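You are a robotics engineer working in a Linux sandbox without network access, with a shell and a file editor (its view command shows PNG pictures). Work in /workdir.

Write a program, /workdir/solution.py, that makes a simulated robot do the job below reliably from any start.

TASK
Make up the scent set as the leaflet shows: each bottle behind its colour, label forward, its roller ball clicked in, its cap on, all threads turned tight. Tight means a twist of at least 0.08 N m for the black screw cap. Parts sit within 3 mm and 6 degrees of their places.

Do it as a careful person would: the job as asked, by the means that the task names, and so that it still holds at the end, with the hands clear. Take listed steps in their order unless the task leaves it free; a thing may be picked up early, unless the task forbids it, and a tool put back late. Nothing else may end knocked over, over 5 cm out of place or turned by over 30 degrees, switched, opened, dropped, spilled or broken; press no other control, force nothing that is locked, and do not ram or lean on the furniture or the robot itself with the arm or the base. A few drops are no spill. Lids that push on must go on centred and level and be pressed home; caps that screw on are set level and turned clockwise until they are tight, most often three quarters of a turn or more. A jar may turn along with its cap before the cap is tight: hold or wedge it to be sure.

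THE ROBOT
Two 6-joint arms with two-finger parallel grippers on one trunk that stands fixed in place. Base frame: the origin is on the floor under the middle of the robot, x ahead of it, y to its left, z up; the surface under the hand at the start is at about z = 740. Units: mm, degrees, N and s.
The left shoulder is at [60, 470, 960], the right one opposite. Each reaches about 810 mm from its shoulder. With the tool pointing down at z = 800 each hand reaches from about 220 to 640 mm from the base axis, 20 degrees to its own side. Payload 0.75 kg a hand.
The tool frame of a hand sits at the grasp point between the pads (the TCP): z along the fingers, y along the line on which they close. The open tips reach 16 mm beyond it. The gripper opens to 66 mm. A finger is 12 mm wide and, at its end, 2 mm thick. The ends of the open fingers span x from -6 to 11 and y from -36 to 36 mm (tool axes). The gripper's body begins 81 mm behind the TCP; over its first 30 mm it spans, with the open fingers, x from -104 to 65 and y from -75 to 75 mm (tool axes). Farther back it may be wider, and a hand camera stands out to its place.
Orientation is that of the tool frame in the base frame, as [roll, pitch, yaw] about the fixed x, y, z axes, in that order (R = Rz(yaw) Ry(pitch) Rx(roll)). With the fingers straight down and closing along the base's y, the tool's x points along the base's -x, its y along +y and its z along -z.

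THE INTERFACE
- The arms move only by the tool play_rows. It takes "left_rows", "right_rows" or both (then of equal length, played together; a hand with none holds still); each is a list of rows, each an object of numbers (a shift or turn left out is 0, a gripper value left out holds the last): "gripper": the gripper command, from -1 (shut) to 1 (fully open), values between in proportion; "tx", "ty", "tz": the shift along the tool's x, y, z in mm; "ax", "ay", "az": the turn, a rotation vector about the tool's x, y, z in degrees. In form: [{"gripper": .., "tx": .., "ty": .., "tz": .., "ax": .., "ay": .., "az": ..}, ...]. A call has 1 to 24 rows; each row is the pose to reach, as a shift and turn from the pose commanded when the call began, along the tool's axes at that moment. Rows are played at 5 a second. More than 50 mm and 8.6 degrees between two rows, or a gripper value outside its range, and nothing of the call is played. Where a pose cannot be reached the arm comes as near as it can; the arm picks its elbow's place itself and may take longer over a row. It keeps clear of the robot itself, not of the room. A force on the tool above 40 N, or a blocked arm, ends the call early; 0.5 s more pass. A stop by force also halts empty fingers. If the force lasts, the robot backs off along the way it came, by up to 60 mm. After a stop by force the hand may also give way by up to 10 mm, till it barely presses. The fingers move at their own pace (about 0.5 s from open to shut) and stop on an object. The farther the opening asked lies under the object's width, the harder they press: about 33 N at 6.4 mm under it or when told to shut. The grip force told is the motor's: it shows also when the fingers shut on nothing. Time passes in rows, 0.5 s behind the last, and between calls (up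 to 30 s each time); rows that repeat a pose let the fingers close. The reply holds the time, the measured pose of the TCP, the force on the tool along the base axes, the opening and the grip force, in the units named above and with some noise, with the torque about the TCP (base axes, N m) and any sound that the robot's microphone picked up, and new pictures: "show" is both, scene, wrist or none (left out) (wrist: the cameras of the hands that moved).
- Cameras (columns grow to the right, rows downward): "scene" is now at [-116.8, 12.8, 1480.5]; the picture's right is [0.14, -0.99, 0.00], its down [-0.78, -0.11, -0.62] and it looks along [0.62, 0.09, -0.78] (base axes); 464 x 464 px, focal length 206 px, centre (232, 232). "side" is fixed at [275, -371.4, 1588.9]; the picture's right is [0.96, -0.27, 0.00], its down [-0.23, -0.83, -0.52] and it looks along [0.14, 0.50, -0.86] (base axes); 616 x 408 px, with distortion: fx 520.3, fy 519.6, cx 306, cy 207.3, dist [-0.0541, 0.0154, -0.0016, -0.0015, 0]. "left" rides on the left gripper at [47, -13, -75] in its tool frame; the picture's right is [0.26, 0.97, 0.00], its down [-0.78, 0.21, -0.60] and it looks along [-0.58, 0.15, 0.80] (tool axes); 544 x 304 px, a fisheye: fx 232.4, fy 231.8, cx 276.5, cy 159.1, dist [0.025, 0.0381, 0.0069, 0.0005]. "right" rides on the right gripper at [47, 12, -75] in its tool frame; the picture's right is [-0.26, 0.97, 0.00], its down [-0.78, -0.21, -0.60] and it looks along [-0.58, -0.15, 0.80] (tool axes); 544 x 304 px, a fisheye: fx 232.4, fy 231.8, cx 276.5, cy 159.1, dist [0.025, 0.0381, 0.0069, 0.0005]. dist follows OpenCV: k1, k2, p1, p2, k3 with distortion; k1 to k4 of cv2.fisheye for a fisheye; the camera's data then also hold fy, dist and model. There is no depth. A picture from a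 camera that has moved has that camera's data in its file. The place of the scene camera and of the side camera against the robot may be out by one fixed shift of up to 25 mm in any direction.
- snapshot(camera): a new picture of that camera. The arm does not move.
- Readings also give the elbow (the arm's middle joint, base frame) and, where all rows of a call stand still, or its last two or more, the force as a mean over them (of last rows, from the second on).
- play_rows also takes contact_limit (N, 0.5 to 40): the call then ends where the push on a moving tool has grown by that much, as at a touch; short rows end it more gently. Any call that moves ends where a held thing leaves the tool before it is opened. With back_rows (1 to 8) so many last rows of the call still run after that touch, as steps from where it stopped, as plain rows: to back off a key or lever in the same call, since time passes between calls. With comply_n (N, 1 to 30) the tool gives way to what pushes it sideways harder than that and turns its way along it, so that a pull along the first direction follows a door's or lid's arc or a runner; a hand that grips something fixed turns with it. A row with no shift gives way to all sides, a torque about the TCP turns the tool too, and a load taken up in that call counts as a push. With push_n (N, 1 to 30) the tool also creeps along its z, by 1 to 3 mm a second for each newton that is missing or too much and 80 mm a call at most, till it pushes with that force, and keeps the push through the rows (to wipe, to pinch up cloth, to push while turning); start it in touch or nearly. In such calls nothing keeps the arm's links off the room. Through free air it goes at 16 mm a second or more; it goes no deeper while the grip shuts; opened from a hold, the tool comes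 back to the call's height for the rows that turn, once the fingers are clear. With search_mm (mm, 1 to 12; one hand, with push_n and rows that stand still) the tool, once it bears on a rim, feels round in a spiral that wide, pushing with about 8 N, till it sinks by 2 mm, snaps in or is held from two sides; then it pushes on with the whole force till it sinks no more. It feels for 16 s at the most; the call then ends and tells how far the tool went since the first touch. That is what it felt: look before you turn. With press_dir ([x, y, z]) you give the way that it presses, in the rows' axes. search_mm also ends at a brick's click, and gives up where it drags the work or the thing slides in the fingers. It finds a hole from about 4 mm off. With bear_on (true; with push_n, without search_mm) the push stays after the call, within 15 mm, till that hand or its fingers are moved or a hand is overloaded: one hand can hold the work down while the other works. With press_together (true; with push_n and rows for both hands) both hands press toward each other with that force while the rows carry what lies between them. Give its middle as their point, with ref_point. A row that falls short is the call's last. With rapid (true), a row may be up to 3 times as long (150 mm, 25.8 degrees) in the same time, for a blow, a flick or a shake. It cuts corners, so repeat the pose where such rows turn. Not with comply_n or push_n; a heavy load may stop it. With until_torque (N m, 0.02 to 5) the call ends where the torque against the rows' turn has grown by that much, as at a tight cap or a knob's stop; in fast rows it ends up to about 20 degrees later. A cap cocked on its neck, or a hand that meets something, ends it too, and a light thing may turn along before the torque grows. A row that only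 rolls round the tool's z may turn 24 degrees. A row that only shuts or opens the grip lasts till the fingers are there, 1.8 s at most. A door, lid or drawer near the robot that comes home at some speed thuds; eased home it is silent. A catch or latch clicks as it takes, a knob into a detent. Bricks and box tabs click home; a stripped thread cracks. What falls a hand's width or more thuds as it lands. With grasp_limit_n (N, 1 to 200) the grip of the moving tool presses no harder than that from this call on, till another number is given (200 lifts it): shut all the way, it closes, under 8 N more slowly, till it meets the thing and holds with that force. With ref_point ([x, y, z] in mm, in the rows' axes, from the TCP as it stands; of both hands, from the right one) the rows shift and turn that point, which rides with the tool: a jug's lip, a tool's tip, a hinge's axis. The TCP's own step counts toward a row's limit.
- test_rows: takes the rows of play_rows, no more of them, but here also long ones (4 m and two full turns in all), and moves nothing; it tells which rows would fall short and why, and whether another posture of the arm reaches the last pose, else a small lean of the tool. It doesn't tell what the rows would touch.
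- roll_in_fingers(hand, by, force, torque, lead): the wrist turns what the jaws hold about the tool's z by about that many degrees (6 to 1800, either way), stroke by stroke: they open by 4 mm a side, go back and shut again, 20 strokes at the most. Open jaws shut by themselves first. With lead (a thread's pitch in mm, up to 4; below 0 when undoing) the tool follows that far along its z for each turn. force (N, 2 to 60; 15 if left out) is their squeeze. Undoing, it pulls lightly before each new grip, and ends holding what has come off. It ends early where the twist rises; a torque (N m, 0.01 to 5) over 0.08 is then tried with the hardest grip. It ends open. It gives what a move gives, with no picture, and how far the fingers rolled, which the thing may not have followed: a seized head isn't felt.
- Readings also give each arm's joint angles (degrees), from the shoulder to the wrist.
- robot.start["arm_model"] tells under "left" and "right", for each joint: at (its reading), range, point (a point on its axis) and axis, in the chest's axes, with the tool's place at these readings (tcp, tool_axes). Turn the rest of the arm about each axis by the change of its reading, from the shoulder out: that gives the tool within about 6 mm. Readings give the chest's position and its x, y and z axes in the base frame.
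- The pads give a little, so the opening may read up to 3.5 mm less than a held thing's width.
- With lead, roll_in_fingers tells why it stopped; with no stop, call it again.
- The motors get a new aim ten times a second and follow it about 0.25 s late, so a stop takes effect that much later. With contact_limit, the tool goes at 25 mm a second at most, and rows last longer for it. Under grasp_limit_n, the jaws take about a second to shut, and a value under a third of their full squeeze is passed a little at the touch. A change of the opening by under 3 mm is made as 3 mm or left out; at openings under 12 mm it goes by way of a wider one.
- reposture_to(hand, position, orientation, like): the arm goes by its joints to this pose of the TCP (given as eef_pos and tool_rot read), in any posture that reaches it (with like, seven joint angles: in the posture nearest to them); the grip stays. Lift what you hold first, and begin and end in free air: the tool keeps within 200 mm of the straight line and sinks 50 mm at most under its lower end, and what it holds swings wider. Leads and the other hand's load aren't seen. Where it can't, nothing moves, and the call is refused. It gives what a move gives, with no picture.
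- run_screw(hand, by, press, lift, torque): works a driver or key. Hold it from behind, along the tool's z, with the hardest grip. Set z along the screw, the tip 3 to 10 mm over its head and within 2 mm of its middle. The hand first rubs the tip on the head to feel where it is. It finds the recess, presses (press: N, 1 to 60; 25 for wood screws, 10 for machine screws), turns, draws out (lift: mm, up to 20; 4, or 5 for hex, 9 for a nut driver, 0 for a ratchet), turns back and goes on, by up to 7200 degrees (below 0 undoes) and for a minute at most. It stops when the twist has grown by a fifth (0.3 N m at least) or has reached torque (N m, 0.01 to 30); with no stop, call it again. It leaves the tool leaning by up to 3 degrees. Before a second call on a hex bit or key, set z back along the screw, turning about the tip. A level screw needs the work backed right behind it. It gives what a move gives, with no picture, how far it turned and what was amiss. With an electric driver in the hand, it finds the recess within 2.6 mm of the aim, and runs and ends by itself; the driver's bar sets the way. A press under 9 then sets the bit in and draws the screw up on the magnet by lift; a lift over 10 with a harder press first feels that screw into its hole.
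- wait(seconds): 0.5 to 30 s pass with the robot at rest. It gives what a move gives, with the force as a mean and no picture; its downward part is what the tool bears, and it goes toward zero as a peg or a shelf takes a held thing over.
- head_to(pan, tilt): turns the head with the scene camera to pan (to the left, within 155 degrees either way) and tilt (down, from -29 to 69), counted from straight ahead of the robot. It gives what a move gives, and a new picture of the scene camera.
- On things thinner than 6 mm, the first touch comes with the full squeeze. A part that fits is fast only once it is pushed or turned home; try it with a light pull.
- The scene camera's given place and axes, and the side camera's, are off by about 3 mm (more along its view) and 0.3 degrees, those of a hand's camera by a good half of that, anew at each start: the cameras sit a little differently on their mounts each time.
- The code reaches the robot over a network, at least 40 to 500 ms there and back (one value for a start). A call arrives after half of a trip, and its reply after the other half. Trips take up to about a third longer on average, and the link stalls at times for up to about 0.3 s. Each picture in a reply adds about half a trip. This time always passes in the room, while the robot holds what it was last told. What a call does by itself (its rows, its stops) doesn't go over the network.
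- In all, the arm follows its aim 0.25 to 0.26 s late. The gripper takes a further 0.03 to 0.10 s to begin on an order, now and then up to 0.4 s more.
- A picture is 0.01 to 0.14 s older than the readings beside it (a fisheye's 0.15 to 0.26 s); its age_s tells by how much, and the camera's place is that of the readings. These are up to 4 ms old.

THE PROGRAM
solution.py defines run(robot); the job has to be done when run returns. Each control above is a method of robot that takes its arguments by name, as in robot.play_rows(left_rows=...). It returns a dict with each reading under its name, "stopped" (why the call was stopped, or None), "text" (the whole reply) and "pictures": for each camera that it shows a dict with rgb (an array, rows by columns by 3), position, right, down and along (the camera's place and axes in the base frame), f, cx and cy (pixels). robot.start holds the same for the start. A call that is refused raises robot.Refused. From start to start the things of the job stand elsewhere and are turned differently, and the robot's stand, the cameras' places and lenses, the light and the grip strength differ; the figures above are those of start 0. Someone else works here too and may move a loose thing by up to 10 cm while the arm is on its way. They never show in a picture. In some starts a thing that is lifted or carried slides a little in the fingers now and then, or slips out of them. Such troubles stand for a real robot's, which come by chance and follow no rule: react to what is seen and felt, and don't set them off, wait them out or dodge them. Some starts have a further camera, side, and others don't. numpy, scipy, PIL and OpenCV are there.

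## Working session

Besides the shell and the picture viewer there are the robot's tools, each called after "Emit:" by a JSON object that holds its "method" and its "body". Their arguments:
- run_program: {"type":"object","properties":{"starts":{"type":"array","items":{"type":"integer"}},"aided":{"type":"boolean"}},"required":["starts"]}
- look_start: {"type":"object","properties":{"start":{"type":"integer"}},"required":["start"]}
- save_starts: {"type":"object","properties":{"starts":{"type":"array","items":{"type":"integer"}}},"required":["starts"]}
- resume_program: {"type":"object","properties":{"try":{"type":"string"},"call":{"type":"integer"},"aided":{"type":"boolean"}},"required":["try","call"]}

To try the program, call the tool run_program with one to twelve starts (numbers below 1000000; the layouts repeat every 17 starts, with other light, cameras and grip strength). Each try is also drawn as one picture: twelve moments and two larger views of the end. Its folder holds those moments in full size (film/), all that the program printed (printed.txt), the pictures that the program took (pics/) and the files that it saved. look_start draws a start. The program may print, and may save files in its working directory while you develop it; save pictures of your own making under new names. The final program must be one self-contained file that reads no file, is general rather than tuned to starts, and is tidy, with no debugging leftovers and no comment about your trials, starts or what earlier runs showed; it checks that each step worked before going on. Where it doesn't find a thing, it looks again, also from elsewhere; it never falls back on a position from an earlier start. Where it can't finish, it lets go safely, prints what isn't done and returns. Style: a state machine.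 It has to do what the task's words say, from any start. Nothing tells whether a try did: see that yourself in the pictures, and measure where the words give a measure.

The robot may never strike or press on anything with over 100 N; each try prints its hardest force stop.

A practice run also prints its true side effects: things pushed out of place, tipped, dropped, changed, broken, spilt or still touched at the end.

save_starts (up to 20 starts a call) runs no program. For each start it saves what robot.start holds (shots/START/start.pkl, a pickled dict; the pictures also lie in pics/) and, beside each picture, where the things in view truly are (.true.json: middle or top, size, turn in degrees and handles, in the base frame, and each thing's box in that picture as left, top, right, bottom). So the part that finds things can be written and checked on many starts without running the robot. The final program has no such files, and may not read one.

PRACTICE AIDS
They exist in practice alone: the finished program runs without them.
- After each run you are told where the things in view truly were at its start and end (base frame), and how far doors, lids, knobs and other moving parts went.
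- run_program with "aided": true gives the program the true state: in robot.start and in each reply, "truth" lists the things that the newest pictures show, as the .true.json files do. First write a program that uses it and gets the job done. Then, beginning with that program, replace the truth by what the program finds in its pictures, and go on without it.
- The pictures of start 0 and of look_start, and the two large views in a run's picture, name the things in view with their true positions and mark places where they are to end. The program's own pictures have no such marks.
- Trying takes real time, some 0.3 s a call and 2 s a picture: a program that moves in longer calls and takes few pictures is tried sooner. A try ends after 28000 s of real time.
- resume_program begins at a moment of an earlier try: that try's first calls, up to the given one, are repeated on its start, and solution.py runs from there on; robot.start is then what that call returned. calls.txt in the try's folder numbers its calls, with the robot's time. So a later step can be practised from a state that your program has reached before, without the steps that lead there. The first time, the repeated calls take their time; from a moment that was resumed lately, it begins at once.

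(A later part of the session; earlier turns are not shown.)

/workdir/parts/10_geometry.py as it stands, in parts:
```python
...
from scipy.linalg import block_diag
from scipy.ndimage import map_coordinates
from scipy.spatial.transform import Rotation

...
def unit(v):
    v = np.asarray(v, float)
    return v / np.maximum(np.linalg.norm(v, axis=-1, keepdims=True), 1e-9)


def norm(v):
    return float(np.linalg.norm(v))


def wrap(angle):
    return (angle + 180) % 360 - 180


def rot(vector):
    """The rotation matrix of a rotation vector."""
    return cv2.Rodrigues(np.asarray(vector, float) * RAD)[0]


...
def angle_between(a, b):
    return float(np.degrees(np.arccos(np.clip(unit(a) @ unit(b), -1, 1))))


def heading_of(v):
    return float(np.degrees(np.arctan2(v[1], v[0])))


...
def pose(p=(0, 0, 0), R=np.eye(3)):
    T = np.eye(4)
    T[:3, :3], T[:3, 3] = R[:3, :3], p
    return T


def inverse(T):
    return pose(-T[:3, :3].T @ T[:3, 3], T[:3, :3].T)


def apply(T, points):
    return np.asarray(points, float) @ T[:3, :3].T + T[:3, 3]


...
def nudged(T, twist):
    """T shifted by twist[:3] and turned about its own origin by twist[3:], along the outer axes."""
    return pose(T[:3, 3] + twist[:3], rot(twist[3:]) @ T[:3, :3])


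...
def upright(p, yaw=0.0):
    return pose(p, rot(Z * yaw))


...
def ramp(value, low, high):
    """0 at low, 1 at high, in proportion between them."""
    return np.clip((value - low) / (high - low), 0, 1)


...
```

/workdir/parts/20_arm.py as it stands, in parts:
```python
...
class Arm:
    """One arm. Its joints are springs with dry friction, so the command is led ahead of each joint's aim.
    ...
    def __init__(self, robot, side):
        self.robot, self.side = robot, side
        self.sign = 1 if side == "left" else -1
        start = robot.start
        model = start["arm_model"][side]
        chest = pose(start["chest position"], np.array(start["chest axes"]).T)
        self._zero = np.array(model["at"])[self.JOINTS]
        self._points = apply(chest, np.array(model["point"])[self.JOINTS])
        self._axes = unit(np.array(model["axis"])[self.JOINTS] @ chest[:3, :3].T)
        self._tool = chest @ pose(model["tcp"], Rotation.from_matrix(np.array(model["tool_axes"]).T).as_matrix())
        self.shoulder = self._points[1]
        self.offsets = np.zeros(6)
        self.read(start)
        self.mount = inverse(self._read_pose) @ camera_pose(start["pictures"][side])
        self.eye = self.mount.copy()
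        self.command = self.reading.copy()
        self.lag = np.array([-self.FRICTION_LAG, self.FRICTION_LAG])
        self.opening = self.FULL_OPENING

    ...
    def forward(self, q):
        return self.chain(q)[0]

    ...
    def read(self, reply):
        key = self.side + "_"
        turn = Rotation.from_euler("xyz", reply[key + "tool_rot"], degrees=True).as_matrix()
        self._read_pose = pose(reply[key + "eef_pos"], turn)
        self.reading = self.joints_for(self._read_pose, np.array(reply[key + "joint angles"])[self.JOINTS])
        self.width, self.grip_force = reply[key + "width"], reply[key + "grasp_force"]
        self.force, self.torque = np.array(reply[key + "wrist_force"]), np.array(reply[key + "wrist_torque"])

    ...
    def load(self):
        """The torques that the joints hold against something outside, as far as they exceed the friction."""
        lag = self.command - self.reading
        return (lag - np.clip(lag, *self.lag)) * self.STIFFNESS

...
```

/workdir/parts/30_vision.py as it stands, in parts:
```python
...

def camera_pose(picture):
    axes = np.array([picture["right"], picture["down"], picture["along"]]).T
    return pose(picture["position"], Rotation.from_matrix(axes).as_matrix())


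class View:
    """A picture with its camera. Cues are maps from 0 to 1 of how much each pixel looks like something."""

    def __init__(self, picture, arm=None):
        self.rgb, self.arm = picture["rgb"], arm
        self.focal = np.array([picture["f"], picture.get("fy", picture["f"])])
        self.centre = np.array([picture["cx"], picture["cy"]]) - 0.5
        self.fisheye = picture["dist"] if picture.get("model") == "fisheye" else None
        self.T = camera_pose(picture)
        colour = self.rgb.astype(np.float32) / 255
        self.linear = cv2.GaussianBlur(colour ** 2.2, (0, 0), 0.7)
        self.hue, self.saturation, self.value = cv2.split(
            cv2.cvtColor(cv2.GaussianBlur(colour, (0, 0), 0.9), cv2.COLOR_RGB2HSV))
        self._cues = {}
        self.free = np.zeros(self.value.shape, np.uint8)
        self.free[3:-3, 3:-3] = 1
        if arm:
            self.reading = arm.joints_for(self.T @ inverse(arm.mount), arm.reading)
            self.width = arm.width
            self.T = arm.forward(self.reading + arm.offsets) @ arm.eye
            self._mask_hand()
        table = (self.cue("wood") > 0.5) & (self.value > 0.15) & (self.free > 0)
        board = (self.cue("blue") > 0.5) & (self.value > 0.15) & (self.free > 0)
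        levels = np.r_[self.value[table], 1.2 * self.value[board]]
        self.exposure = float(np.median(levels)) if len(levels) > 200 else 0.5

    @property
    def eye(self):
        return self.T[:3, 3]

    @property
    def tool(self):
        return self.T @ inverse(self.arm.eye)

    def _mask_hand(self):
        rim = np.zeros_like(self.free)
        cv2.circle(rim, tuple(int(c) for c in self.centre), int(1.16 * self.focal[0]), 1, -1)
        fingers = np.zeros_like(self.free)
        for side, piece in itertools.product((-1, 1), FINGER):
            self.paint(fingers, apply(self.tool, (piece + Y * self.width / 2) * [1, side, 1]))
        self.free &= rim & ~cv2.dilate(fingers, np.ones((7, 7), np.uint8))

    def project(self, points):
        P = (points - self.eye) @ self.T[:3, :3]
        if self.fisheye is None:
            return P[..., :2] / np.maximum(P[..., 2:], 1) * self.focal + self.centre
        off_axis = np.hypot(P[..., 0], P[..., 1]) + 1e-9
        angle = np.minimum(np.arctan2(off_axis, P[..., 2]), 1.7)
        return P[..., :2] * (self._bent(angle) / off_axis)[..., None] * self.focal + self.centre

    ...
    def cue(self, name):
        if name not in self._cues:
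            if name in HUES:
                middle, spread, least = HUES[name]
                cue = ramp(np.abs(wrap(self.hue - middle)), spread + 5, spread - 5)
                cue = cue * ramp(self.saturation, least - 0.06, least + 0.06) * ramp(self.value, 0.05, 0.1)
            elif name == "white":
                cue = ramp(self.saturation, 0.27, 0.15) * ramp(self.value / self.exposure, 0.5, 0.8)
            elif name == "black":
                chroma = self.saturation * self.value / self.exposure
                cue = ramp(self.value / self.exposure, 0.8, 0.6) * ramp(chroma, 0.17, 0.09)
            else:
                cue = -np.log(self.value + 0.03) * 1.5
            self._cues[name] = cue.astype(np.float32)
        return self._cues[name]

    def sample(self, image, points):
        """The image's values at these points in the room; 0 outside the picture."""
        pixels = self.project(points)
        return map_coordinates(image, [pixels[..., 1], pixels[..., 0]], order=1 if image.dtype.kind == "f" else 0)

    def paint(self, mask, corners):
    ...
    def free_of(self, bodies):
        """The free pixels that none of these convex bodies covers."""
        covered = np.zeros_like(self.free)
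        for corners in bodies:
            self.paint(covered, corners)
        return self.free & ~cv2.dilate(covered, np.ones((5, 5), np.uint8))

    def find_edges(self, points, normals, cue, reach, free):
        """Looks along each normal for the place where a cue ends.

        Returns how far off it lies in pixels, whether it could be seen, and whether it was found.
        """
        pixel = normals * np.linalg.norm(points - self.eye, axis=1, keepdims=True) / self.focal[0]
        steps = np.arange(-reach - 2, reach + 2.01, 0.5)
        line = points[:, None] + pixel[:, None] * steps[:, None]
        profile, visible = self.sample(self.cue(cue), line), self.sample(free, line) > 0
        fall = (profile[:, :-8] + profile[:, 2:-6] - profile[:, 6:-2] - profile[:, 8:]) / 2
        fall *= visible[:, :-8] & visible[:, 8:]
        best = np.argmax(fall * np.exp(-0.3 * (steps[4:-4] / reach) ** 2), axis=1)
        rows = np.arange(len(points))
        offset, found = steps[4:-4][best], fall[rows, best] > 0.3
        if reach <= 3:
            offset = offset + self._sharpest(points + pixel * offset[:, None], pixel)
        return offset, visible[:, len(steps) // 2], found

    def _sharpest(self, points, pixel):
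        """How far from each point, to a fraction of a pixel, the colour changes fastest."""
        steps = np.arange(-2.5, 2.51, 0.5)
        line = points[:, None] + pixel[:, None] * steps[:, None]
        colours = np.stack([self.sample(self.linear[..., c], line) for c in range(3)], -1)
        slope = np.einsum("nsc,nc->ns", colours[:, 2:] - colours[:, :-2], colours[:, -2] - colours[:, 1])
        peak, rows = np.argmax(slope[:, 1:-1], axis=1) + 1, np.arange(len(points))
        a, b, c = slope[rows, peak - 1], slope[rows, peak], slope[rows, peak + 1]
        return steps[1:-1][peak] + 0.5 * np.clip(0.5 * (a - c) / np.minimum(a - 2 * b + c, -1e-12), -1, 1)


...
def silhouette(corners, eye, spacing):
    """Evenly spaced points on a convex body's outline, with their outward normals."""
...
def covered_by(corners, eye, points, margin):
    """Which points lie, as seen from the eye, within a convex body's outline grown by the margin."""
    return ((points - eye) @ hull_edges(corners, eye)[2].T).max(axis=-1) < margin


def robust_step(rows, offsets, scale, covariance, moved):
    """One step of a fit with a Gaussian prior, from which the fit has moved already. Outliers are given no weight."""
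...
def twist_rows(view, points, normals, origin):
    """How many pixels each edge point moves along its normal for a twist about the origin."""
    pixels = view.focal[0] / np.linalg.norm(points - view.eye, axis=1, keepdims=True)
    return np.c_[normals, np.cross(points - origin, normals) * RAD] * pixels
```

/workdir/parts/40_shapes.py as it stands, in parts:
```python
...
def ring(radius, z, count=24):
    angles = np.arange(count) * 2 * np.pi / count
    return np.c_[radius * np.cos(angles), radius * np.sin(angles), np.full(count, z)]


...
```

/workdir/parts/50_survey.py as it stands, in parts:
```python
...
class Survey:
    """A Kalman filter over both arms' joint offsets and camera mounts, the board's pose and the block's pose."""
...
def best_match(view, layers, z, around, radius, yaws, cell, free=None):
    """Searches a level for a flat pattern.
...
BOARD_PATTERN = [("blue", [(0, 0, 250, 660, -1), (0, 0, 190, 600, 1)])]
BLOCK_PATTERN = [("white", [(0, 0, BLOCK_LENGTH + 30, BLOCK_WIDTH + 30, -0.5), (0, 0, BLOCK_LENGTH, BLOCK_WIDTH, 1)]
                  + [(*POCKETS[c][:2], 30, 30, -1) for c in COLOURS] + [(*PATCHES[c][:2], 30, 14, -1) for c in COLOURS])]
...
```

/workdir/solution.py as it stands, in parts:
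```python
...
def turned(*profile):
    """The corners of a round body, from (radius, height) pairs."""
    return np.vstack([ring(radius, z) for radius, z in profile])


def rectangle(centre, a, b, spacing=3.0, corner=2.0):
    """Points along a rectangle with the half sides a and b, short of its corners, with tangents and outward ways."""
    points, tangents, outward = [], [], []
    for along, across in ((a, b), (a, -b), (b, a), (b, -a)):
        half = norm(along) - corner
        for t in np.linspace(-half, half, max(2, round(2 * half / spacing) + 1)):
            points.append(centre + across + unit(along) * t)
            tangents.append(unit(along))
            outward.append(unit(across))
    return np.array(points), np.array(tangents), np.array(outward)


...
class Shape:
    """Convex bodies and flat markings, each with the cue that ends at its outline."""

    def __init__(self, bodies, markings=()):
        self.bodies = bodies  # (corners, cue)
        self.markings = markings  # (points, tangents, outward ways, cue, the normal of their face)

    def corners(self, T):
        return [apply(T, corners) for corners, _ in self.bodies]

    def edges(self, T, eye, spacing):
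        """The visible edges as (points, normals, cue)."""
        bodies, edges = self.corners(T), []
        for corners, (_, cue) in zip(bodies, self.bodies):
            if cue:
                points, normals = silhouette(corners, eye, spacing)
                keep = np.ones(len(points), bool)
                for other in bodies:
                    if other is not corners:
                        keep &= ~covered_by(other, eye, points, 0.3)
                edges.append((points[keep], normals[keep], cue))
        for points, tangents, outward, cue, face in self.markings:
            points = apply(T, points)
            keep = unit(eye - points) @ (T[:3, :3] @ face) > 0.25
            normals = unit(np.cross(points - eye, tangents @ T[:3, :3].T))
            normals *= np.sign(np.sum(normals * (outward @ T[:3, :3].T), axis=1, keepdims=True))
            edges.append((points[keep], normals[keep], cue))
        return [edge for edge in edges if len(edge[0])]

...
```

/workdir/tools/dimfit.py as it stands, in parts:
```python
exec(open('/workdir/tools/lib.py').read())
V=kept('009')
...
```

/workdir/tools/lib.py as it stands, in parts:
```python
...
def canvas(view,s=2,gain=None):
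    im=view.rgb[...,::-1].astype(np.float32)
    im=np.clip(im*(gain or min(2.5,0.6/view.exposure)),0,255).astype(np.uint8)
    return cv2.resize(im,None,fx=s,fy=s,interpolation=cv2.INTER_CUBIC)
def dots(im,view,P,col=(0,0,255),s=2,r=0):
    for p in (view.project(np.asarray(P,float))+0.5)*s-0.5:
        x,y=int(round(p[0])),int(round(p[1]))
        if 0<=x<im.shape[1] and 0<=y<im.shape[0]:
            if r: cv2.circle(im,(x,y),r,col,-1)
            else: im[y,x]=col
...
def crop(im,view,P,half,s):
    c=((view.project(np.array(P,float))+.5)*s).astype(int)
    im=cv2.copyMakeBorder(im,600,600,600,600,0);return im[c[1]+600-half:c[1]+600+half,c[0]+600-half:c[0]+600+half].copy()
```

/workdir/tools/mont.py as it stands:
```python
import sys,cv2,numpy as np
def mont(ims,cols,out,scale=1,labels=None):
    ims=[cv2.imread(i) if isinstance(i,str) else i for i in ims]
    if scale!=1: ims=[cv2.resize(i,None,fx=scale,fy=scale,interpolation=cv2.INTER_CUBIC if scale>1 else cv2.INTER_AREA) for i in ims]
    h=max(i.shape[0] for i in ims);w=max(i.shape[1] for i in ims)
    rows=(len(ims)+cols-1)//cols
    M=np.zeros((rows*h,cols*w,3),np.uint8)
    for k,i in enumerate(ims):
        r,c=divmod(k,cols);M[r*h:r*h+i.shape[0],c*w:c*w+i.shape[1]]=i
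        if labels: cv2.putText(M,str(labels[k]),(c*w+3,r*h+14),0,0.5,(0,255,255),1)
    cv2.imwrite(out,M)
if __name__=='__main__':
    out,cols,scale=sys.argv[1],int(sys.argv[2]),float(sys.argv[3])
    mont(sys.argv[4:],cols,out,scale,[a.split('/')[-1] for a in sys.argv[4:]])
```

```bash
cd /workdir; python3 - <<'EOF'
s=open('parts/30_vision.py').read()
s=s.replace('''class View:
    """A picture with its camera. Cues are maps from 0 to 1 of how much each pixel looks like something."""

    def __init__(self, picture, arm=None):''','''def white_balance(picture):
    """The gains that make the bright, nearly colourless things in a picture grey."""
    colour = cv2.GaussianBlur(picture["rgb"].astype(np.float32) / 255, (0, 0), 1.5)
    hue, saturation, value = cv2.split(cv2.cvtColor(colour, cv2.COLOR_RGB2HSV))
    pale = (saturation < np.where(np.abs(hue - 210) < 40, 0.15, 0.28)) & (value > 0.3) & (value < 0.97)
    if pale.sum() < 300:
        return np.ones(3, np.float32)
    grey = np.median(colour[pale & (value >= np.percentile(value[pale], 85))], axis=0)
    return grey.mean() / grey


class View:
    """A picture with its camera. Cues are maps of how much each pixel looks like something."""

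    def __init__(self, picture, arm=None):''')
s=s.replace("colour = self.rgb.astype(np.float32) / 255\n","colour = self.rgb.astype(np.float32) / 255 * (arm.balance if arm else white_balance(picture))\n")
open('parts/30_vision.py','w').write(s)
s=open('parts/20_arm.py').read()
s=s.replace("        self.eye = self.mount.copy()\n","        self.eye = self.mount.copy()\n        self.balance = white_balance(start[\"pictures\"][side])\n")
open('parts/20_arm.py','w').write(s)
EOF
cat >> tools/lib.py <<'EOF'
def replay(n,run='010'):
    """views of a survey run, with the run's final calibration"""
    d=glob.glob(f'/workdir/runs/{run}_start{n}')[0]
    st,log=pickle.load(open(d+'/log.pkl','rb'));P,cal=pickle.load(open(d+'/survey.pkl','rb'))
    r=types.SimpleNamespace(start=st);arms={s:Arm(r,s) for s in('left','right')}
    for a,(o,e) in zip(arms.values(),cal): a.offsets,a.eye=o,e
    V=[];tr=list(st['truth'])
    for k,kw,d in log:
        if 'time' in d:
            for a in arms.values(): a.read(d)
        if k=='snapshot':
            c=kw['camera'];V.append(View(d['pictures'][c],arms.get(c)))
            for t in d['truth']:
                if 'centre' in t and not any(o['name']==t['name'] and norm(np.array(o['centre'])-t['centre'])<5 for o in tr): tr.append(t)
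    g=(P['block'][:3,3]-[t for t in tr if 'marble' in t['name']][0]['centre'])*[1,1,0]
    for t in tr: t['p']=np.array(t['centre'])+g
    return r,arms,P,V,tr
EOF
cat > /tmp/t.py <<'EOF'
exec(open('/workdir/tools/lib.py').read())
D={}
for n in (4,7,8,9,10,13,14,15,16):
    r,arms,P,V,tr=replay(n)
    K,s2=best_match(V[0],BLOCK_PATTERN,787,(430,70),230,np.arange(0,360,5),4)
    B,sc=best_match(V[0],BOARD_PATTERN,753,(480,70),200,np.arange(-30,31,2),6)
    print(n,round(s2,2),round(sc,2),white_balance(r.start['pictures']['scene']),arms['left'].balance,arms['right'].balance)
    for v in V[1:]:
        def add(k,p):
            p=np.array(p);m=(v.sample(v.free,p)>0)&(np.linalg.norm(p-v.eye,axis=1)<330)
            if m.sum()>=3: D.setdefault(k,[]).append([np.median(v.sample(im,p)[m]) for im in(v.hue,v.saturation,v.value/v.exposure)])
        add('block',apply(P['block'],[[x,y,0] for x in(-55,0,55) for y in np.arange(-26,27,4)]))
        add('board',apply(P['board'],[[x,y,0] for x in np.arange(-80,81,10) for y in (-290,-285,-225,-215,285,290)]))
        add('table',apply(P['board'],[[x,y,-13] for x in(-200,-180,-160) for y in (-300,-250,-200,250,300)]))
        add('rack',apply(P['board'],[[x,y,11] for x in(-80,-44,0,44) for y in (-190,-170)]))
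        for t in tr:
            w=t['name'].split()
            if 'bottle' in w: add(w[0]+'top',t['p']+ring(11,25,8));add(w[0]+'low',t['p']+ring(5,-25,8))
            if 'cap' in w: add('cap',t['p']+ring(6,0,8));add('captop',t['p']+ring(6,16 if t['tilt']<45 else 8,8))
            if 'roller' in w: add('roller',t['p']+ring(6.5,7,12))
for k,x in D.items():
    x=np.array(x);print('%-10s'%k,len(x),*[np.percentile(x[:,i],[2,15,50,85,98]) for i in range(3)])
EOF
python3 /tmp/t.py
```

```text
4 0.45 0.49 [1.   0.99 1.01] [0.98 0.98 1.04] [0.98 0.98 1.04]
7 0.55 0.51 [1.   1.   1.01] [0.97 0.99 1.05] [1.01 0.98 1.01]
8 0.43 0.49 [0.95 1.01 1.04] [0.97 0.99 1.04] [0.98 0.99 1.03]
9 0.36 0.46 [0.93 1.01 1.08] [0.97 0.98 1.05] [0.93 0.99 1.09]
10 0.44 0.52 [0.99 0.99 1.02] [0.97 0.98 1.05] [0.95 0.98 1.08]
13 0.42 0.5 [1.03 0.97 1.  ] [0.94 0.99 1.08] [0.92 0.94 1.17]
14 0.59 0.53 [1.07 1.01 0.93] [1.02 1.   0.98] [1.01 1.   0.99]
15 0.46 0.53 [1.02 1.   0.98] [1.01 1.   1.  ] [0.98 0.97 1.06]
16 0.57 0.47 [1.07 1.   0.94] [0.94 1.   1.07] [0.96 0.99 1.06]
block      69 [ 35.61  51.07 110.5  238.69 252.82] [0.   0.01 0.01 0.02 0.1 ] [1.16 1.2  1.28 1.38 1.55]
pinktop    35 [335.62 339.85 341.22 342.18 342.69] [0.3  0.33 0.36 0.38 0.39] [0.82 0.95 1.04 1.12 1.17]
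greentop   46 [134.07 135.66 136.79 138.07 139.27] [0.34 0.4  0.44 0.45 0.47] [0.74 0.77 0.85 0.91 0.99]
greenlow   44 [147.13 149.31 155.12 163.65 173.66] [0.15 0.36 0.48 0.5  0.52] [0.36 0.42 0.51 0.75 0.83]
purpletop  44 [252.27 255.76 257.16 258.45 259.19] [0.3  0.37 0.44 0.46 0.48] [0.76 0.82 0.89 0.97 1.17]
purplelow  42 [240.9  247.91 252.16 255.74 256.95] [0.07 0.26 0.46 0.49 0.51] [0.5  0.52 0.66 0.83 0.95]
orangetop  35 [23.39 25.55 27.39 28.13 28.42] [0.52 0.67 0.74 0.77 0.77] [0.89 1.01 1.14 1.24 1.28]
rack       59 [27.77 31.26 35.3  35.93 36.4 ] [0.3  0.33 0.36 0.38 0.39] [1.02 1.09 1.19 1.27 1.37]
roller     216 [ 33.25  45.25 178.98 238.31 251.25] [0.02 0.03 0.06 0.1  0.15] [0.95 1.02 1.13 1.24 1.34]
board      81 [214.09 214.38 214.92 217.81 220.19] [0.38 0.39 0.4  0.42 0.47] [0.76 0.81 0.87 0.94 0.98]
pinklow    29 [326.76 329.61 333.25 336.59 339.46] [0.1  0.19 0.34 0.37 0.37] [0.59 0.63 0.69 0.8  0.9 ]
orangelow  28 [15.2  19.36 23.4  25.65 27.35] [0.09 0.3  0.58 0.7  0.76] [0.58 0.61 0.69 0.85 1.01]
table      32 [27.82 29.   32.32 33.28 34.38] [0.38 0.4  0.43 0.45 0.48] [0.92 1.   1.02 1.06 1.1 ]
cap        153 [213.02 216.43 222.05 228.64 234.01] [0.06 0.08 0.18 0.32 0.43] [0.15 0.17 0.29 0.45 0.61]
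captop     149 [211.96 219.33 224.46 231.39 234.11] [0.06 0.07 0.09 0.15 0.19] [0.3  0.34 0.41 0.52 0.68]
```

```bash
cd /workdir; python3 - <<'EOF'
s=open('parts/30_vision.py').read()
i=s.index('HUES =');j=s.index('def camera_pose')
s=s[:i]+'''HUES = {"blue": (216, 17, 0.2), "green": (145, 38, 0.2), "purple": (260, 26, 0.19),  # middle, spread, least saturation
        "pink": (336, 28, 0.15), "orange": (24, 16, 0.55), "wood": (33, 16, 0.22)}


'''+s[j:]
s=s.replace('''                cue = ramp(self.saturation, 0.27, 0.15) * ramp(self.value / self.exposure, 0.5, 0.8)
''','''                cue = ramp(self.saturation, 0.27, 0.15) * ramp(self.value / self.exposure, 0.45, 0.75)
            elif name == "plain":
                cue = -4 * self.saturation
''')
s=s.replace('''        profile, visible = self.sample(self.cue(cue), line), self.sample(free, line) > 0
        fall = (profile[:, :-8] + profile[:, 2:-6] - profile[:, 6:-2] - profile[:, 8:]) / 2
        fall *= visible[:, :-8] & visible[:, 8:]
''','''        visible = self.sample(free, line) > 0
        profile = self.sample(self.tones if cue == "any" else self.cue(cue), line)
        fall = (profile[:, :-8] + profile[:, 2:-6] - profile[:, 6:-2] - profile[:, 8:]) / 2
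        fall = (np.linalg.norm(fall, axis=-1) if cue == "any" else fall) * (visible[:, :-8] & visible[:, 8:])
''')
s=s.replace('''        pixels = self.project(points)
        return map_coordinates(image, [pixels[..., 1], pixels[..., 0]], order=1 if image.dtype.kind == "f" else 0)
''','''        pixels = self.project(points).astype(np.float32)
        blend = cv2.INTER_LINEAR if image.dtype.kind == "f" else cv2.INTER_NEAREST
        values = cv2.remap(image, pixels.reshape(-1, pixels.shape[-2], 2), None, blend)
        return values.reshape(pixels.shape[:-1] + image.shape[2:])
''')
s=s.replace('''        colours = np.stack([self.sample(self.linear[..., c], line) for c in range(3)], -1)
''','''        colours = self.sample(self.linear, line)
''')
s=s.replace('''        self.hue, self.saturation, self.value = cv2.split(
            cv2.cvtColor(cv2.GaussianBlur(colour, (0, 0), 0.9), cv2.COLOR_RGB2HSV))
''','''        colour = cv2.GaussianBlur(colour, (0, 0), 0.9)
        self.hue, self.saturation, self.value = cv2.split(cv2.cvtColor(colour, cv2.COLOR_RGB2HSV))
        self.tones = np.log(colour + 0.1) * 1.5
''')
s=s.replace('''            self.T = arm.forward(self.reading + arm.offsets) @ arm.eye
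            self._mask_hand()''','''            self.refresh()
            self._mask_hand()''')
s=s.replace('''    @property
    def eye(self):''','''    def refresh(self):
        """Places a hand's camera by the newest calibration."""
        self.T = self.arm.forward(self.reading + self.arm.offsets) @ self.arm.eye

    @property
    def eye(self):''')
s=s.replace('''        pixel = normals * np.linalg.norm(points - self.eye''','''        pixel = normals * np.linalg.norm(points - self.eye''')
open('parts/30_vision.py','w').write(s)
s=open('parts/10_geometry.py').read()
s=s.replace("from scipy.ndimage import map_coordinates\n","")
open('parts/10_geometry.py','w').write(s)
EOF
cat > parts/40_shapes.py <<'EOF'
# ---------------------------------------------------------------- the shapes of things

def box(length, width, bottom, top):
    return np.array([[x * length / 2, y * width / 2, z] for x in (-1, 1) for y in (-1, 1) for z in (bottom, top)])


def rounded_box(width, height, radius):
    ways = unit([way for way in itertools.product((0, 1, 2), repeat=3) if max(way) == 2])
    core = box(width - 2 * radius, width - 2 * radius, radius, height - radius)
    return np.vstack([corner + radius * ways * np.sign(corner - core.mean(0)) for corner in core])


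def taper(*sections):
    return np.array([[x, y, z] for z, xs, ys in sections for x in xs for y in ys], float)


def ring(radius, z, count=24):
    angles = np.arange(count) * 2 * np.pi / count
    return np.c_[radius * np.cos(angles), radius * np.sin(angles), np.full(count, z)]


def turned(*profile):
    """The corners of a round body, from (radius, height) pairs."""
    return np.vstack([ring(radius, z) for radius, z in profile])


def rectangle(centre, a, b, spacing=3.0, corner=2.0):
    """Points along a rectangle with the half sides a and b, short of its corners, with tangents and outward ways."""
    points, tangents, outward = [], [], []
    for along, across in ((a, b), (a, -b), (b, a), (b, -a)):
        half = norm(along) - corner
        for t in np.linspace(-half, half, max(2, round(2 * half / spacing) + 1)):
            points.append(centre + across + unit(along) * t)
            tangents.append(unit(along))
            outward.append(unit(across))
    return np.array(points), np.array(tangents), np.array(outward)


def circle(radius, z, count=24):
    outward = ring(1, 0, count)
    return ring(radius, z, count), np.cross(Z, outward), outward


class Shape:
    """Convex bodies and flat markings, each with the cue that ends at its outline."""

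    def __init__(self, bodies, markings=()):
        self.bodies = bodies  # (corners, cue)
        self.markings = markings  # (points, tangents, outward ways, cue, the normal of their face)

    def corners(self, T):
        return [apply(T, corners) for corners, _ in self.bodies]

    def outlined_by(self, cue):
        return Shape([(corners, old and cue) for corners, old in self.bodies], self.markings)

    def edges(self, T, eye, spacing):
        """The visible edges as (points, normals, cue)."""
        bodies, edges = self.corners(T), []
        for corners, (_, cue) in zip(bodies, self.bodies):
            if cue:
                points, normals = silhouette(corners, eye, spacing)
                keep = np.ones(len(points), bool)
                for other in bodies:
                    if other is not corners:
                        keep &= ~covered_by(other, eye, points, 0.3)
                edges.append((points[keep], normals[keep], cue))
        for points, tangents, outward, cue, face in self.markings:
            points = apply(T, points)
            keep = unit(eye - points) @ (T[:3, :3] @ face) > 0.25
            normals = unit(np.cross(points - eye, tangents @ T[:3, :3].T))
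            normals *= np.sign(np.sum(normals * (outward @ T[:3, :3].T), axis=1, keepdims=True))
            edges.append((points[keep], normals[keep], cue))
        return [edge for edge in edges if len(edge[0])]

    def measure(self, view, T, reach, free, spacing=None, floor=-np.inf):
        """The edge points above the floor that were found, their normals and offsets, and how many were in sight."""
        spacing = spacing or 2.5 * norm(T[:3, 3] - view.eye) / view.focal[0]
        points, normals, offsets, in_sight = [np.empty((0, 3))], [np.empty((0, 3))], [np.empty(0)], 0
        for P, N, cue in self.edges(T, view.eye, spacing):
            offset, visible, found = view.find_edges(P, N, cue, reach, free)
            found &= P[:, 2] > floor
            points.append(P[found])
            normals.append(N[found])
            offsets.append(offset[found])
            in_sight += int(np.sum(visible & (P[:, 2] > floor) | found))
        return np.vstack(points), np.vstack(normals), np.concatenate(offsets), in_sight

    def fit(self, T, sights, spread, reaches=(8, 4, 2, 2), about=None, floor=-np.inf):
        """Fits the pose to the sights, each a view and its free pixels; spread is how far off T may be.

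        Returns the pose and the share of the edges in sight that agree with it.
        """
        pivot = pose(T[:3, 3] if about is None else about)
        prior, change, now = np.diag(np.square(np.maximum(spread, 0.01))), np.zeros(6), T
        for reach in reaches:
            rows, offsets, in_sight = [], [], 0
            for view, free in sights:
                points, normals, offset, count = self.measure(view, now, reach, free, floor=floor)
                rows.append(twist_rows(view, points, normals, pivot[:3, 3] + change[:3]))
                offsets.append(offset)
                in_sight += count
            rows, offsets = np.vstack(rows), np.concatenate(offsets)
            step, _ = robust_step(rows, offsets, reach / 4, prior, change)
            change += step
            now = nudged(pivot, change) @ inverse(pivot) @ T
        return now, np.sum(np.abs(offsets - rows @ step) < 1.0) / max(in_sight, 16)


class Solid:
    """A box with rounded upright edges, as a thing to keep clear of. Its origin lies on its z axis."""

    def __init__(self, T, length, width, bottom, top, corner=0.0):
        self.back, self.corner = inverse(T @ pose(Z * (bottom + top) / 2)), corner
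        self.half = np.array([length / 2 - corner, width / 2 - corner, (top - bottom) / 2])
        self.centre, self.radius = inverse(self.back)[:3, 3], norm([length, width, top - bottom]) / 2

    def distance(self, points):
        d = np.abs(apply(self.back, points)) - self.half
        side = np.linalg.norm(np.maximum(d[..., :2], 0), axis=-1) + np.minimum(d[..., :2].max(-1), 0) - self.corner
        return np.hypot(np.maximum(side, 0), np.maximum(d[..., 2], 0)) + np.minimum(np.maximum(side, d[..., 2]), 0)


FINGER = [taper((16, (-1.5, 8.5), (0, 2)), (-35, (-19.4, 18.9), (4.8, 23.6))),  # tool axes; y from the tip's inner face
          taper((-35, (-19.4, 18.9), (4.8, 23.6)), (-43, (-23, 25), (5.5, 27)), (-66, (-31, 29), (7, 28)))]

COLOURS = ("pink", "green", "purple", "orange")  # along the block, as the leaflet shows
TABLE_Z = 740.0

BOARD_DEPTH, BOARD_LENGTH, BOARD_HEIGHT = 190.0, 600.0, 13.0
BOARD = Shape([(box(BOARD_DEPTH, BOARD_LENGTH, -BOARD_HEIGHT, 0), "blue")])  # origin on its top; x away from the robot
RACK_ON_BOARD, RACK_LENGTH, RACK_WIDTH, RACK_HEIGHT = pose([0, -180, 0]), 174.0, 30.0, 11.0

BLOCK_LENGTH, BLOCK_WIDTH, BLOCK_HEIGHT, POCKET_DEPTH = 232.0, 72.0, 34.0, 20.0
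POCKETS = {colour: np.array([(i - 1.5) * 55, 9, 0]) for i, colour in enumerate(COLOURS)}
PATCHES = {colour: np.array([(i - 1.5) * 55, -22.2, 0]) for i, colour in enumerate(COLOURS)}
BLOCK = Shape([(box(BLOCK_LENGTH, BLOCK_WIDTH, -BLOCK_HEIGHT, 0), None)],  # origin on its top; its front is -y
              [(*rectangle(POCKETS[c], X * 15.05, Y * 15.05), "shade", Z) for c in COLOURS]
              + [(*rectangle(PATCHES[c], X * 15.4, Y * 7.05, corner=4), c, Z) for c in COLOURS]
              + [(*rectangle(np.zeros(3), X * BLOCK_LENGTH / 2, Y * BLOCK_WIDTH / 2, 8), "white", Z)])


class Kind:
    """One kind of part. Its origin is the middle of its foot and its z points up its axis."""

    def __init__(self, name, shape, cue, height, radius, corner, pinch, count):
        self.name, self.shape, self.cue, self.count = name, shape, cue, count
        self.height, self.radius, self.corner = height, radius, corner
        self.pinch = pinch  # the height at which the fingers take it
        self.round = corner == radius


NECK_TOP, SHOULDER, PLUG = 75.0, 62.0, 8.0
BOTTLES = {c: Kind(f"{c} bottle", Shape([(rounded_box(28, SHOULDER, 3), c), (turned((8.5, SHOULDER), (8.5, 74.5), (8, NECK_TOP)), c)],
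                                        [(*circle(5.9, NECK_TOP), "shade", Z)]),  # its label is on the -y face
                   c, NECK_TOP, 14.0, 3.0, 44.0, 1) for c in COLOURS}
ROLLER = Kind("roller ball", Shape([(turned((4.6, 0), (5.55, 1), (5.55, PLUG)), "plain"),
                                    (turned((8, PLUG), (8, 17.6), (5, 21)), "plain"),
                                    (turned((4.6, 21), (3.5, 22.6), (2, 23.6), (0.1, 24)), None)]),
              "white", 24.0, 8.0, 8.0, 13.5, 4)
CAP = Kind("cap", Shape([(turned((12.9, 0), (12.9, 31.8), (11.7, 33)), "black")]), "black", 33.0, 12.7, 12.7, 17.0, 4)


EOF
cat > parts/55_parts.py <<'EOF'
# ---------------------------------------------------------------- the small parts

class Part:
    """A bottle, roller ball or cap whose pose is known."""

    def __init__(self, kind, T):
        self.kind, self.T = kind, T
        self.votes = np.zeros(4)  # a bottle: for the label on each face, from -y onwards; a cap: for its foot, its top being open

    @property
    def middle(self):
        return apply(self.T, Z * self.kind.height / 2)

    @property
    def tilt(self):
        return angle_between(self.T[:3, 2], Z)

    @property
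    def corners(self):
        return self.kind.shape.corners(self.T)

    def solids(self):
        kind = self.kind
        if kind is ROLLER:
            return [Solid(self.T, 16, 16, PLUG, 23, 8), Solid(self.T, 11, 11, 0, PLUG, 5.5)]
        if kind is CAP:
            return [Solid(self.T, 26, 26, 0, kind.height, 13)]
        return [Solid(self.T, 28, 28, 0, SHOULDER, 3), Solid(self.T, 17, 17, SHOULDER, NECK_TOP, 8.5)]


class Bench:
    """What is known of everything on the table."""

    def __init__(self, survey):
        self.survey, self.loose = survey, []
        self.stacks = {colour: [] for colour in COLOURS}  # the parts that are in place, from the bottle upwards

    @property
    def board(self):
        return self.survey.poses["board"]

    @property
    def block(self):
        return self.survey.poses["block"]

    @property
    def parts(self):
        return self.loose + [part for stack in self.stacks.values() for part in stack]

    def ground(self, points):
        """The height of the surface under these points, and whether that is the rack."""
        def over(T, length, width):
            return np.all(np.abs(apply(inverse(T), points)[..., :2]) < [length / 2, width / 2], axis=-1)
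        rack = over(self.board @ RACK_ON_BOARD, RACK_LENGTH, RACK_WIDTH)
        z = np.where(over(self.board, BOARD_DEPTH + 4, BOARD_LENGTH + 4), self.board[2, 3], TABLE_Z) + rack * RACK_HEIGHT
        return np.where(over(self.block, BLOCK_LENGTH, BLOCK_WIDTH), self.block[2, 3], z), rack

    def rest_pose(self, kind, middle, heading=None):
        """The pose of a part that stands with its middle over this point, or lies there with its top to the heading."""
        z, in_rack = self.ground(np.asarray(middle, float))
        if heading is None:
            return upright([middle[0], middle[1], z - PLUG * (in_rack and kind is ROLLER)])
        return pose([middle[0], middle[1], z + kind.radius], rot(Z * heading) @ rot(Y * 90)) @ pose(-Z * kind.height / 2)

    def sights(self, part, views, others=None):
        """The views that are near enough to the part, each with the pixels where nothing known stands before it."""
        sights = []
        for view in views:
            distance = norm(part.middle - view.eye)
            if distance < 360 and view.sample(view.free, np.vstack(part.corners)).any():
                bodies = [corners for other in (self.parts if others is None else others) if other is not part
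                          and norm(other.middle - part.middle) > 14 and norm(other.middle - view.eye) < distance + 5
                          for corners in other.corners]
                if part.middle[2] < self.block[2, 3] - 5 and self._behind_block(view.eye, part.middle):
                    bodies += BLOCK.corners(self.block)
                sights.append((view, view.free_of(bodies)))
        return sights

    def _behind_block(self, eye, point):
        ray = np.linspace(point, eye, 60)
        solid = Solid(self.block, BLOCK_LENGTH, BLOCK_WIDTH, -BLOCK_HEIGHT, 0)
        return solid.distance(ray).min() < solid.distance(point) - 1

    def fit_resting(self, part, sights, doubt, reaches=(8, 4, 2, 2)):
        """Fits a part that stands or lies. Returns its pose and how well it agrees with the pictures."""
        lying = part.tilt > 45
        spread = [doubt, doubt, 1.0, 1.0 * lying, 1.0 * lying, 15 * (lying or not part.kind.round)]
        floor = self.ground(part.middle)[0] - 3
        return part.kind.shape.fit(part.T, sights, spread, reaches, part.middle, floor)

    def search(self, kind, views):
        """The loose parts of a kind that these views show and that are not known yet, the surest first."""
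        found = []
        for seed in self._seeds(kind, views):
            if any(norm((part.middle - seed)[:2]) < part.kind.radius + 3 for part in self.parts + [f[1] for f in found]):
                continue
            score, part = self._explain(kind, seed, views)
            if score > 0.55:
                found.append((score, part))
        fresh = []
        for _, part in sorted(found, key=lambda item: -item[0]):
            if all(min(s.distance(part.middle) for s in other.solids()) > 0.6 * kind.radius for other in self.parts + fresh):
                fresh.append(part)
        return fresh

    def _seeds(self, kind, views, cell=3.0):
        """The places where the kind's cue gathers, in all views at once."""
        x, y = np.meshgrid(np.arange(-360, BOARD_DEPTH / 2 + 25, cell), np.arange(-450, 420, cell))
        grid = apply(self.board, np.stack([x, y, 0 * x], -1))
        ground, in_rack = self.ground(grid)
        known = [corners for part in self.parts for corners in part.corners]
        frees = [view.free_of(known + (BLOCK.corners(self.block) if kind is ROLLER else [])) for view in views]
        seeds = []
        for height in {kind.radius, 0.5 * kind.height if kind.round else 50.0}:
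            grid[..., 2] = ground + height - PLUG / 2 * in_rack * (kind is ROLLER)
            votes, seen = 0.0, 0.3
            for view, free in zip(views, frees):
                weight = view.sample(free, grid) * (np.linalg.norm(grid - view.eye, axis=-1) < 360)
                votes, seen = votes + view.sample(view.cue(kind.cue), grid) * weight, seen + weight
            votes = (votes / seen * (grid[..., 0] > 170)).astype(np.float32)
            votes = cv2.GaussianBlur(votes, (0, 0), 0.5 * kind.radius / cell) - cv2.GaussianBlur(votes, (0, 0), 2 * kind.radius / cell)
            peaks = (votes > 0.12) & (votes == cv2.dilate(votes, np.ones((5, 5), np.uint8)))
            seeds += zip(votes[peaks], grid[peaks])
        return [seed for _, seed in sorted(seeds, key=lambda item: -item[0])[:8 + 4 * kind.count]]

    def _explain(self, kind, seed, views):
        """The standing or lying part near a seed that fits the views best, with its score."""
        sights = self.sights(Part(kind, self.rest_pose(kind, seed)), views)
        standing = [self.rest_pose(kind, seed) @ pose(R=rot(Z * yaw)) for yaw in ([0] if kind.round else [0, 30, 60])]
        lying = [self.rest_pose(kind, seed, heading) for heading in range(0, 180 if kind is CAP else 360, 30)]
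        best = (0.0, None)
        for guesses in (standing, lying) if sights else ():
            rough = [self.fit_resting(Part(kind, T), sights, 8, (10, 5)) for T in guesses]
            for T, _ in sorted(rough, key=lambda item: -item[1])[:3]:
                T, score = self.fit_resting(Part(kind, T), sights, 4, (4, 2, 2))
                best = max(best, (score * (self._filled(Part(kind, T), sights) > 0.45), Part(kind, T)), key=lambda item: item[0])
            if best[0] > 0.8:
                break
        return best

    @staticmethod
    def _filled(part, sights):
        """How much of the part's inside shows its cue."""
        kind = part.kind
        heights = (10, 16) if kind is ROLLER else np.linspace(0.15, 0.8, 4) * kind.height
        points = apply(part.T, np.vstack([ring(0.75 * kind.radius, z, 8) for z in heights]))
        seen = [view.sample(view.cue(kind.cue), points)[view.sample(free, points) > 0] for view, free in sights]
        return float(np.concatenate(seen).mean()) if sum(map(len, seen)) else 0.0


EOF
cat > tools/t_find.py <<'EOF'
exec(open('/workdir/tools/lib.py').read())
for n in map(int,sys.argv[1:]):
    r,arms,P,V,tr=replay(n);S=Survey(list(arms.values()));S.poses=P;B=Bench(S);t0=time.time()
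    _e=B._explain;scores={}
    def ex(k,s,v):
        o=_e(k,s,v);scores[id(o[1])]=o[0];allsc.append((round(o[0],2),o[1]));return o
    B._explain=ex;txt=[]
    for kind in list(BOTTLES.values())+[CAP,ROLLER]:
        allsc=[];vs=V[4:7] if not kind.round else V[10:13]
        F=B.search(kind,vs);B.loose+=F[:kind.count];want=[t for t in tr if kind.name.split()[0] in t['name'] ]
        s=kind.name[:3]+('' if len(F)==kind.count else ' COUNT %d'%len(F))
        for p in F:
            t=min(want,key=lambda t:norm(t['p']-p.middle));e=norm(t['p']-p.middle)
            s+=' %.2f'%scores[id(p)]+('' if e<3 and abs(t['tilt']-p.tilt)<8 else '(e%.0f tilt%.0f/%d)'%(e,p.tilt,t['tilt']))+('L%.0f'%wrap(heading_of(p.T[:3,2])-t['yaw']-90) if p.tilt>45 else '')
        false=[sc for sc,p in allsc if p is not None and min(norm(t['p']-p.middle) for t in want)>6]
        txt.append(s+' f%.2f'%max(false+[0]))
    print(n,' | '.join(txt),'%.1fs'%(time.time()-t0))
EOF
python3 tools/t_find.py 4 7 8 9 10 13 14 15 16
```

```text
4 pin 0.79 f0.10 | gre 0.71 f0.20 | pur 0.71 f0.00 | ora 0.63 f0.00 | cap 1.00(e4 tilt90/90)L178 1.00(e4 tilt89/91)L177 0.96(e3 tilt0/0) 0.94 f0.41 | rol 0.80 0.79 0.74 0.65 f0.44 4.9s
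7 pin 0.69 f0.24 | gre 0.69(e3 tilt0/0) f0.26 | pur 0.67 f0.25 | ora 0.55(e4 tilt0/0) f0.00 | cap 0.98 0.97(e3 tilt0/0) 0.95 0.92 f0.41 | rol 0.88 0.86 0.82(e3 tilt0/0) 0.73 f0.37 4.5s
8 pin 0.62(e3 tilt0/0) f0.08 | gre 0.72 f0.34 | pur 0.69(e3 tilt0/0) f0.19 | ora COUNT 0 f0.00 | cap 0.98 0.97 0.96 0.85 f0.40 | rol 0.78 0.77 0.77 0.76 f0.40 5.5s
9 pin 0.79 f0.09 | gre 0.70 f0.35 | pur 0.73 f0.16 | ora 0.66 f0.14 | cap 1.00 0.96 0.95L-178 0.94 f0.50 | rol 0.72 0.70 0.69 0.56 f0.36 4.3s
10 pin 0.71(e5 tilt0/0) f0.45 | gre 0.74(e3 tilt0/0) f0.23 | pur 0.66(e3 tilt0/0) f0.18 | ora 0.58(e6 tilt0/0) f0.17 | cap 1.00(e4 tilt0/0) 0.96(e3 tilt0/0) 0.94(e3 tilt90/90)L-180 0.94(e4 tilt0/0) f0.50 | rol 0.81 0.77 0.73 0.70 f0.26 5.1s
13 pin 0.85(e4 tilt0/0) f0.14 | gre 0.69(e4 tilt0/0) f0.26 | pur 0.81(e3 tilt0/0) f0.16 | ora 0.65(e6 tilt0/0) f0.00 | cap 0.94 0.91 0.91 0.86L-152 f0.36 | rol 0.87 0.78 0.78 0.71 f0.35 4.7s
14 pin 0.63 f0.25 | gre 0.67 f0.20 | pur 0.77 f0.20 | ora 0.67(e3 tilt0/0) f0.00 | cap 0.99 0.97 0.96 0.89 f0.50 | rol 0.83L1 0.76 0.74 0.74 f0.49 4.9s
15 pin 0.76(e5 tilt0/0) f0.08 | gre 0.76(e5 tilt0/0) f0.16 | pur 0.77(e4 tilt0/0) f0.26 | ora 0.66(e6 tilt0/0) f0.00 | cap 0.98 0.96 0.95 0.85L174 f0.31 | rol 0.78(e4 tilt0/0) 0.77 0.71 0.69 f0.38 4.4s
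16 pin 0.72 f0.21 | gre 0.84 f0.24 | pur 0.77 f0.11 | ora 0.56 f0.00 | cap 0.98 0.98 0.96 0.93 f0.25 | rol 0.82 0.78 0.77 0.70 f0.44 4.0s
```

```bash
cd /workdir; cat >> tools/lib.py <<'EOF'
def showfit(shape,T,view,free,s=4,half=140,floor=-1e9):
    im=canvas(view,s);im[cv2.resize(free,None,fx=s,fy=s,interpolation=0)==0]//=2
    for P,N,c in shape.edges(T,view.eye,2.5*norm(T[:3,3]-view.eye)/view.focal[0]):
        off,vis,f=view.find_edges(P,N,c,2,free);ok=f&(abs(off)<1)&(P[:,2]>floor)
        for m,col in((ok,(0,255,0)),(f&~ok,(0,255,255)),(vis&~f,(0,0,255))):
            if m.any(): dots(im,view,P[m],col,s,1)
    return crop(im,view,np.vstack(shape.corners(T)).mean(0)[None][0],half,s)
EOF
cat > /tmp/t.py <<'EOF'
exec(open('/workdir/tools/lib.py').read())
ims=[]
for n in (7,16):
    r,arms,P,V,tr=replay(n);S=Survey(list(arms.values()));S.poses=P;B=Bench(S)
    for kind,vs in ((BOTTLES['orange'],V[4:7]),(BOTTLES['pink'],V[4:7]),(ROLLER,V[10:13])):
        p=B.search(kind,vs)[-1]
        for v,f in B.sights(p,vs): ims.append(showfit(kind.shape,p.T,v,f))
mont(ims,6,'v/a.png')
EOF
python3 /tmp/t.py
```

```text
Traceback (most recent call last):
  File "/tmp/t.py", line 6, in <module>
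    p=B.search(kind,vs)[-1]
      ~~~~~~~~~~~~~~~~~^^^^
IndexError: list index out of range
```

View /workdir/v/a.png

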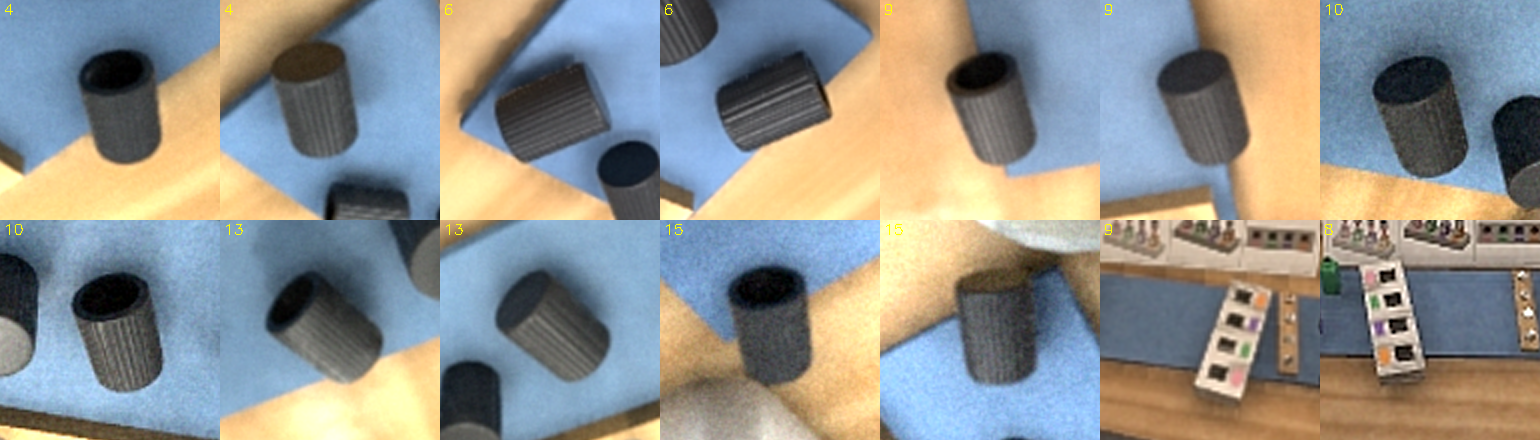

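```bash
cd /workdir; sed -i "s/p=B.search(kind,vs)\[-1\]/p=B._explain(kind,[t for t in tr if kind.name.split()[0] in t['name']][-1]['p'],vs)[1]/" /tmp/t.py; python3 /tmp/t.py
```

```text
(no output)
```

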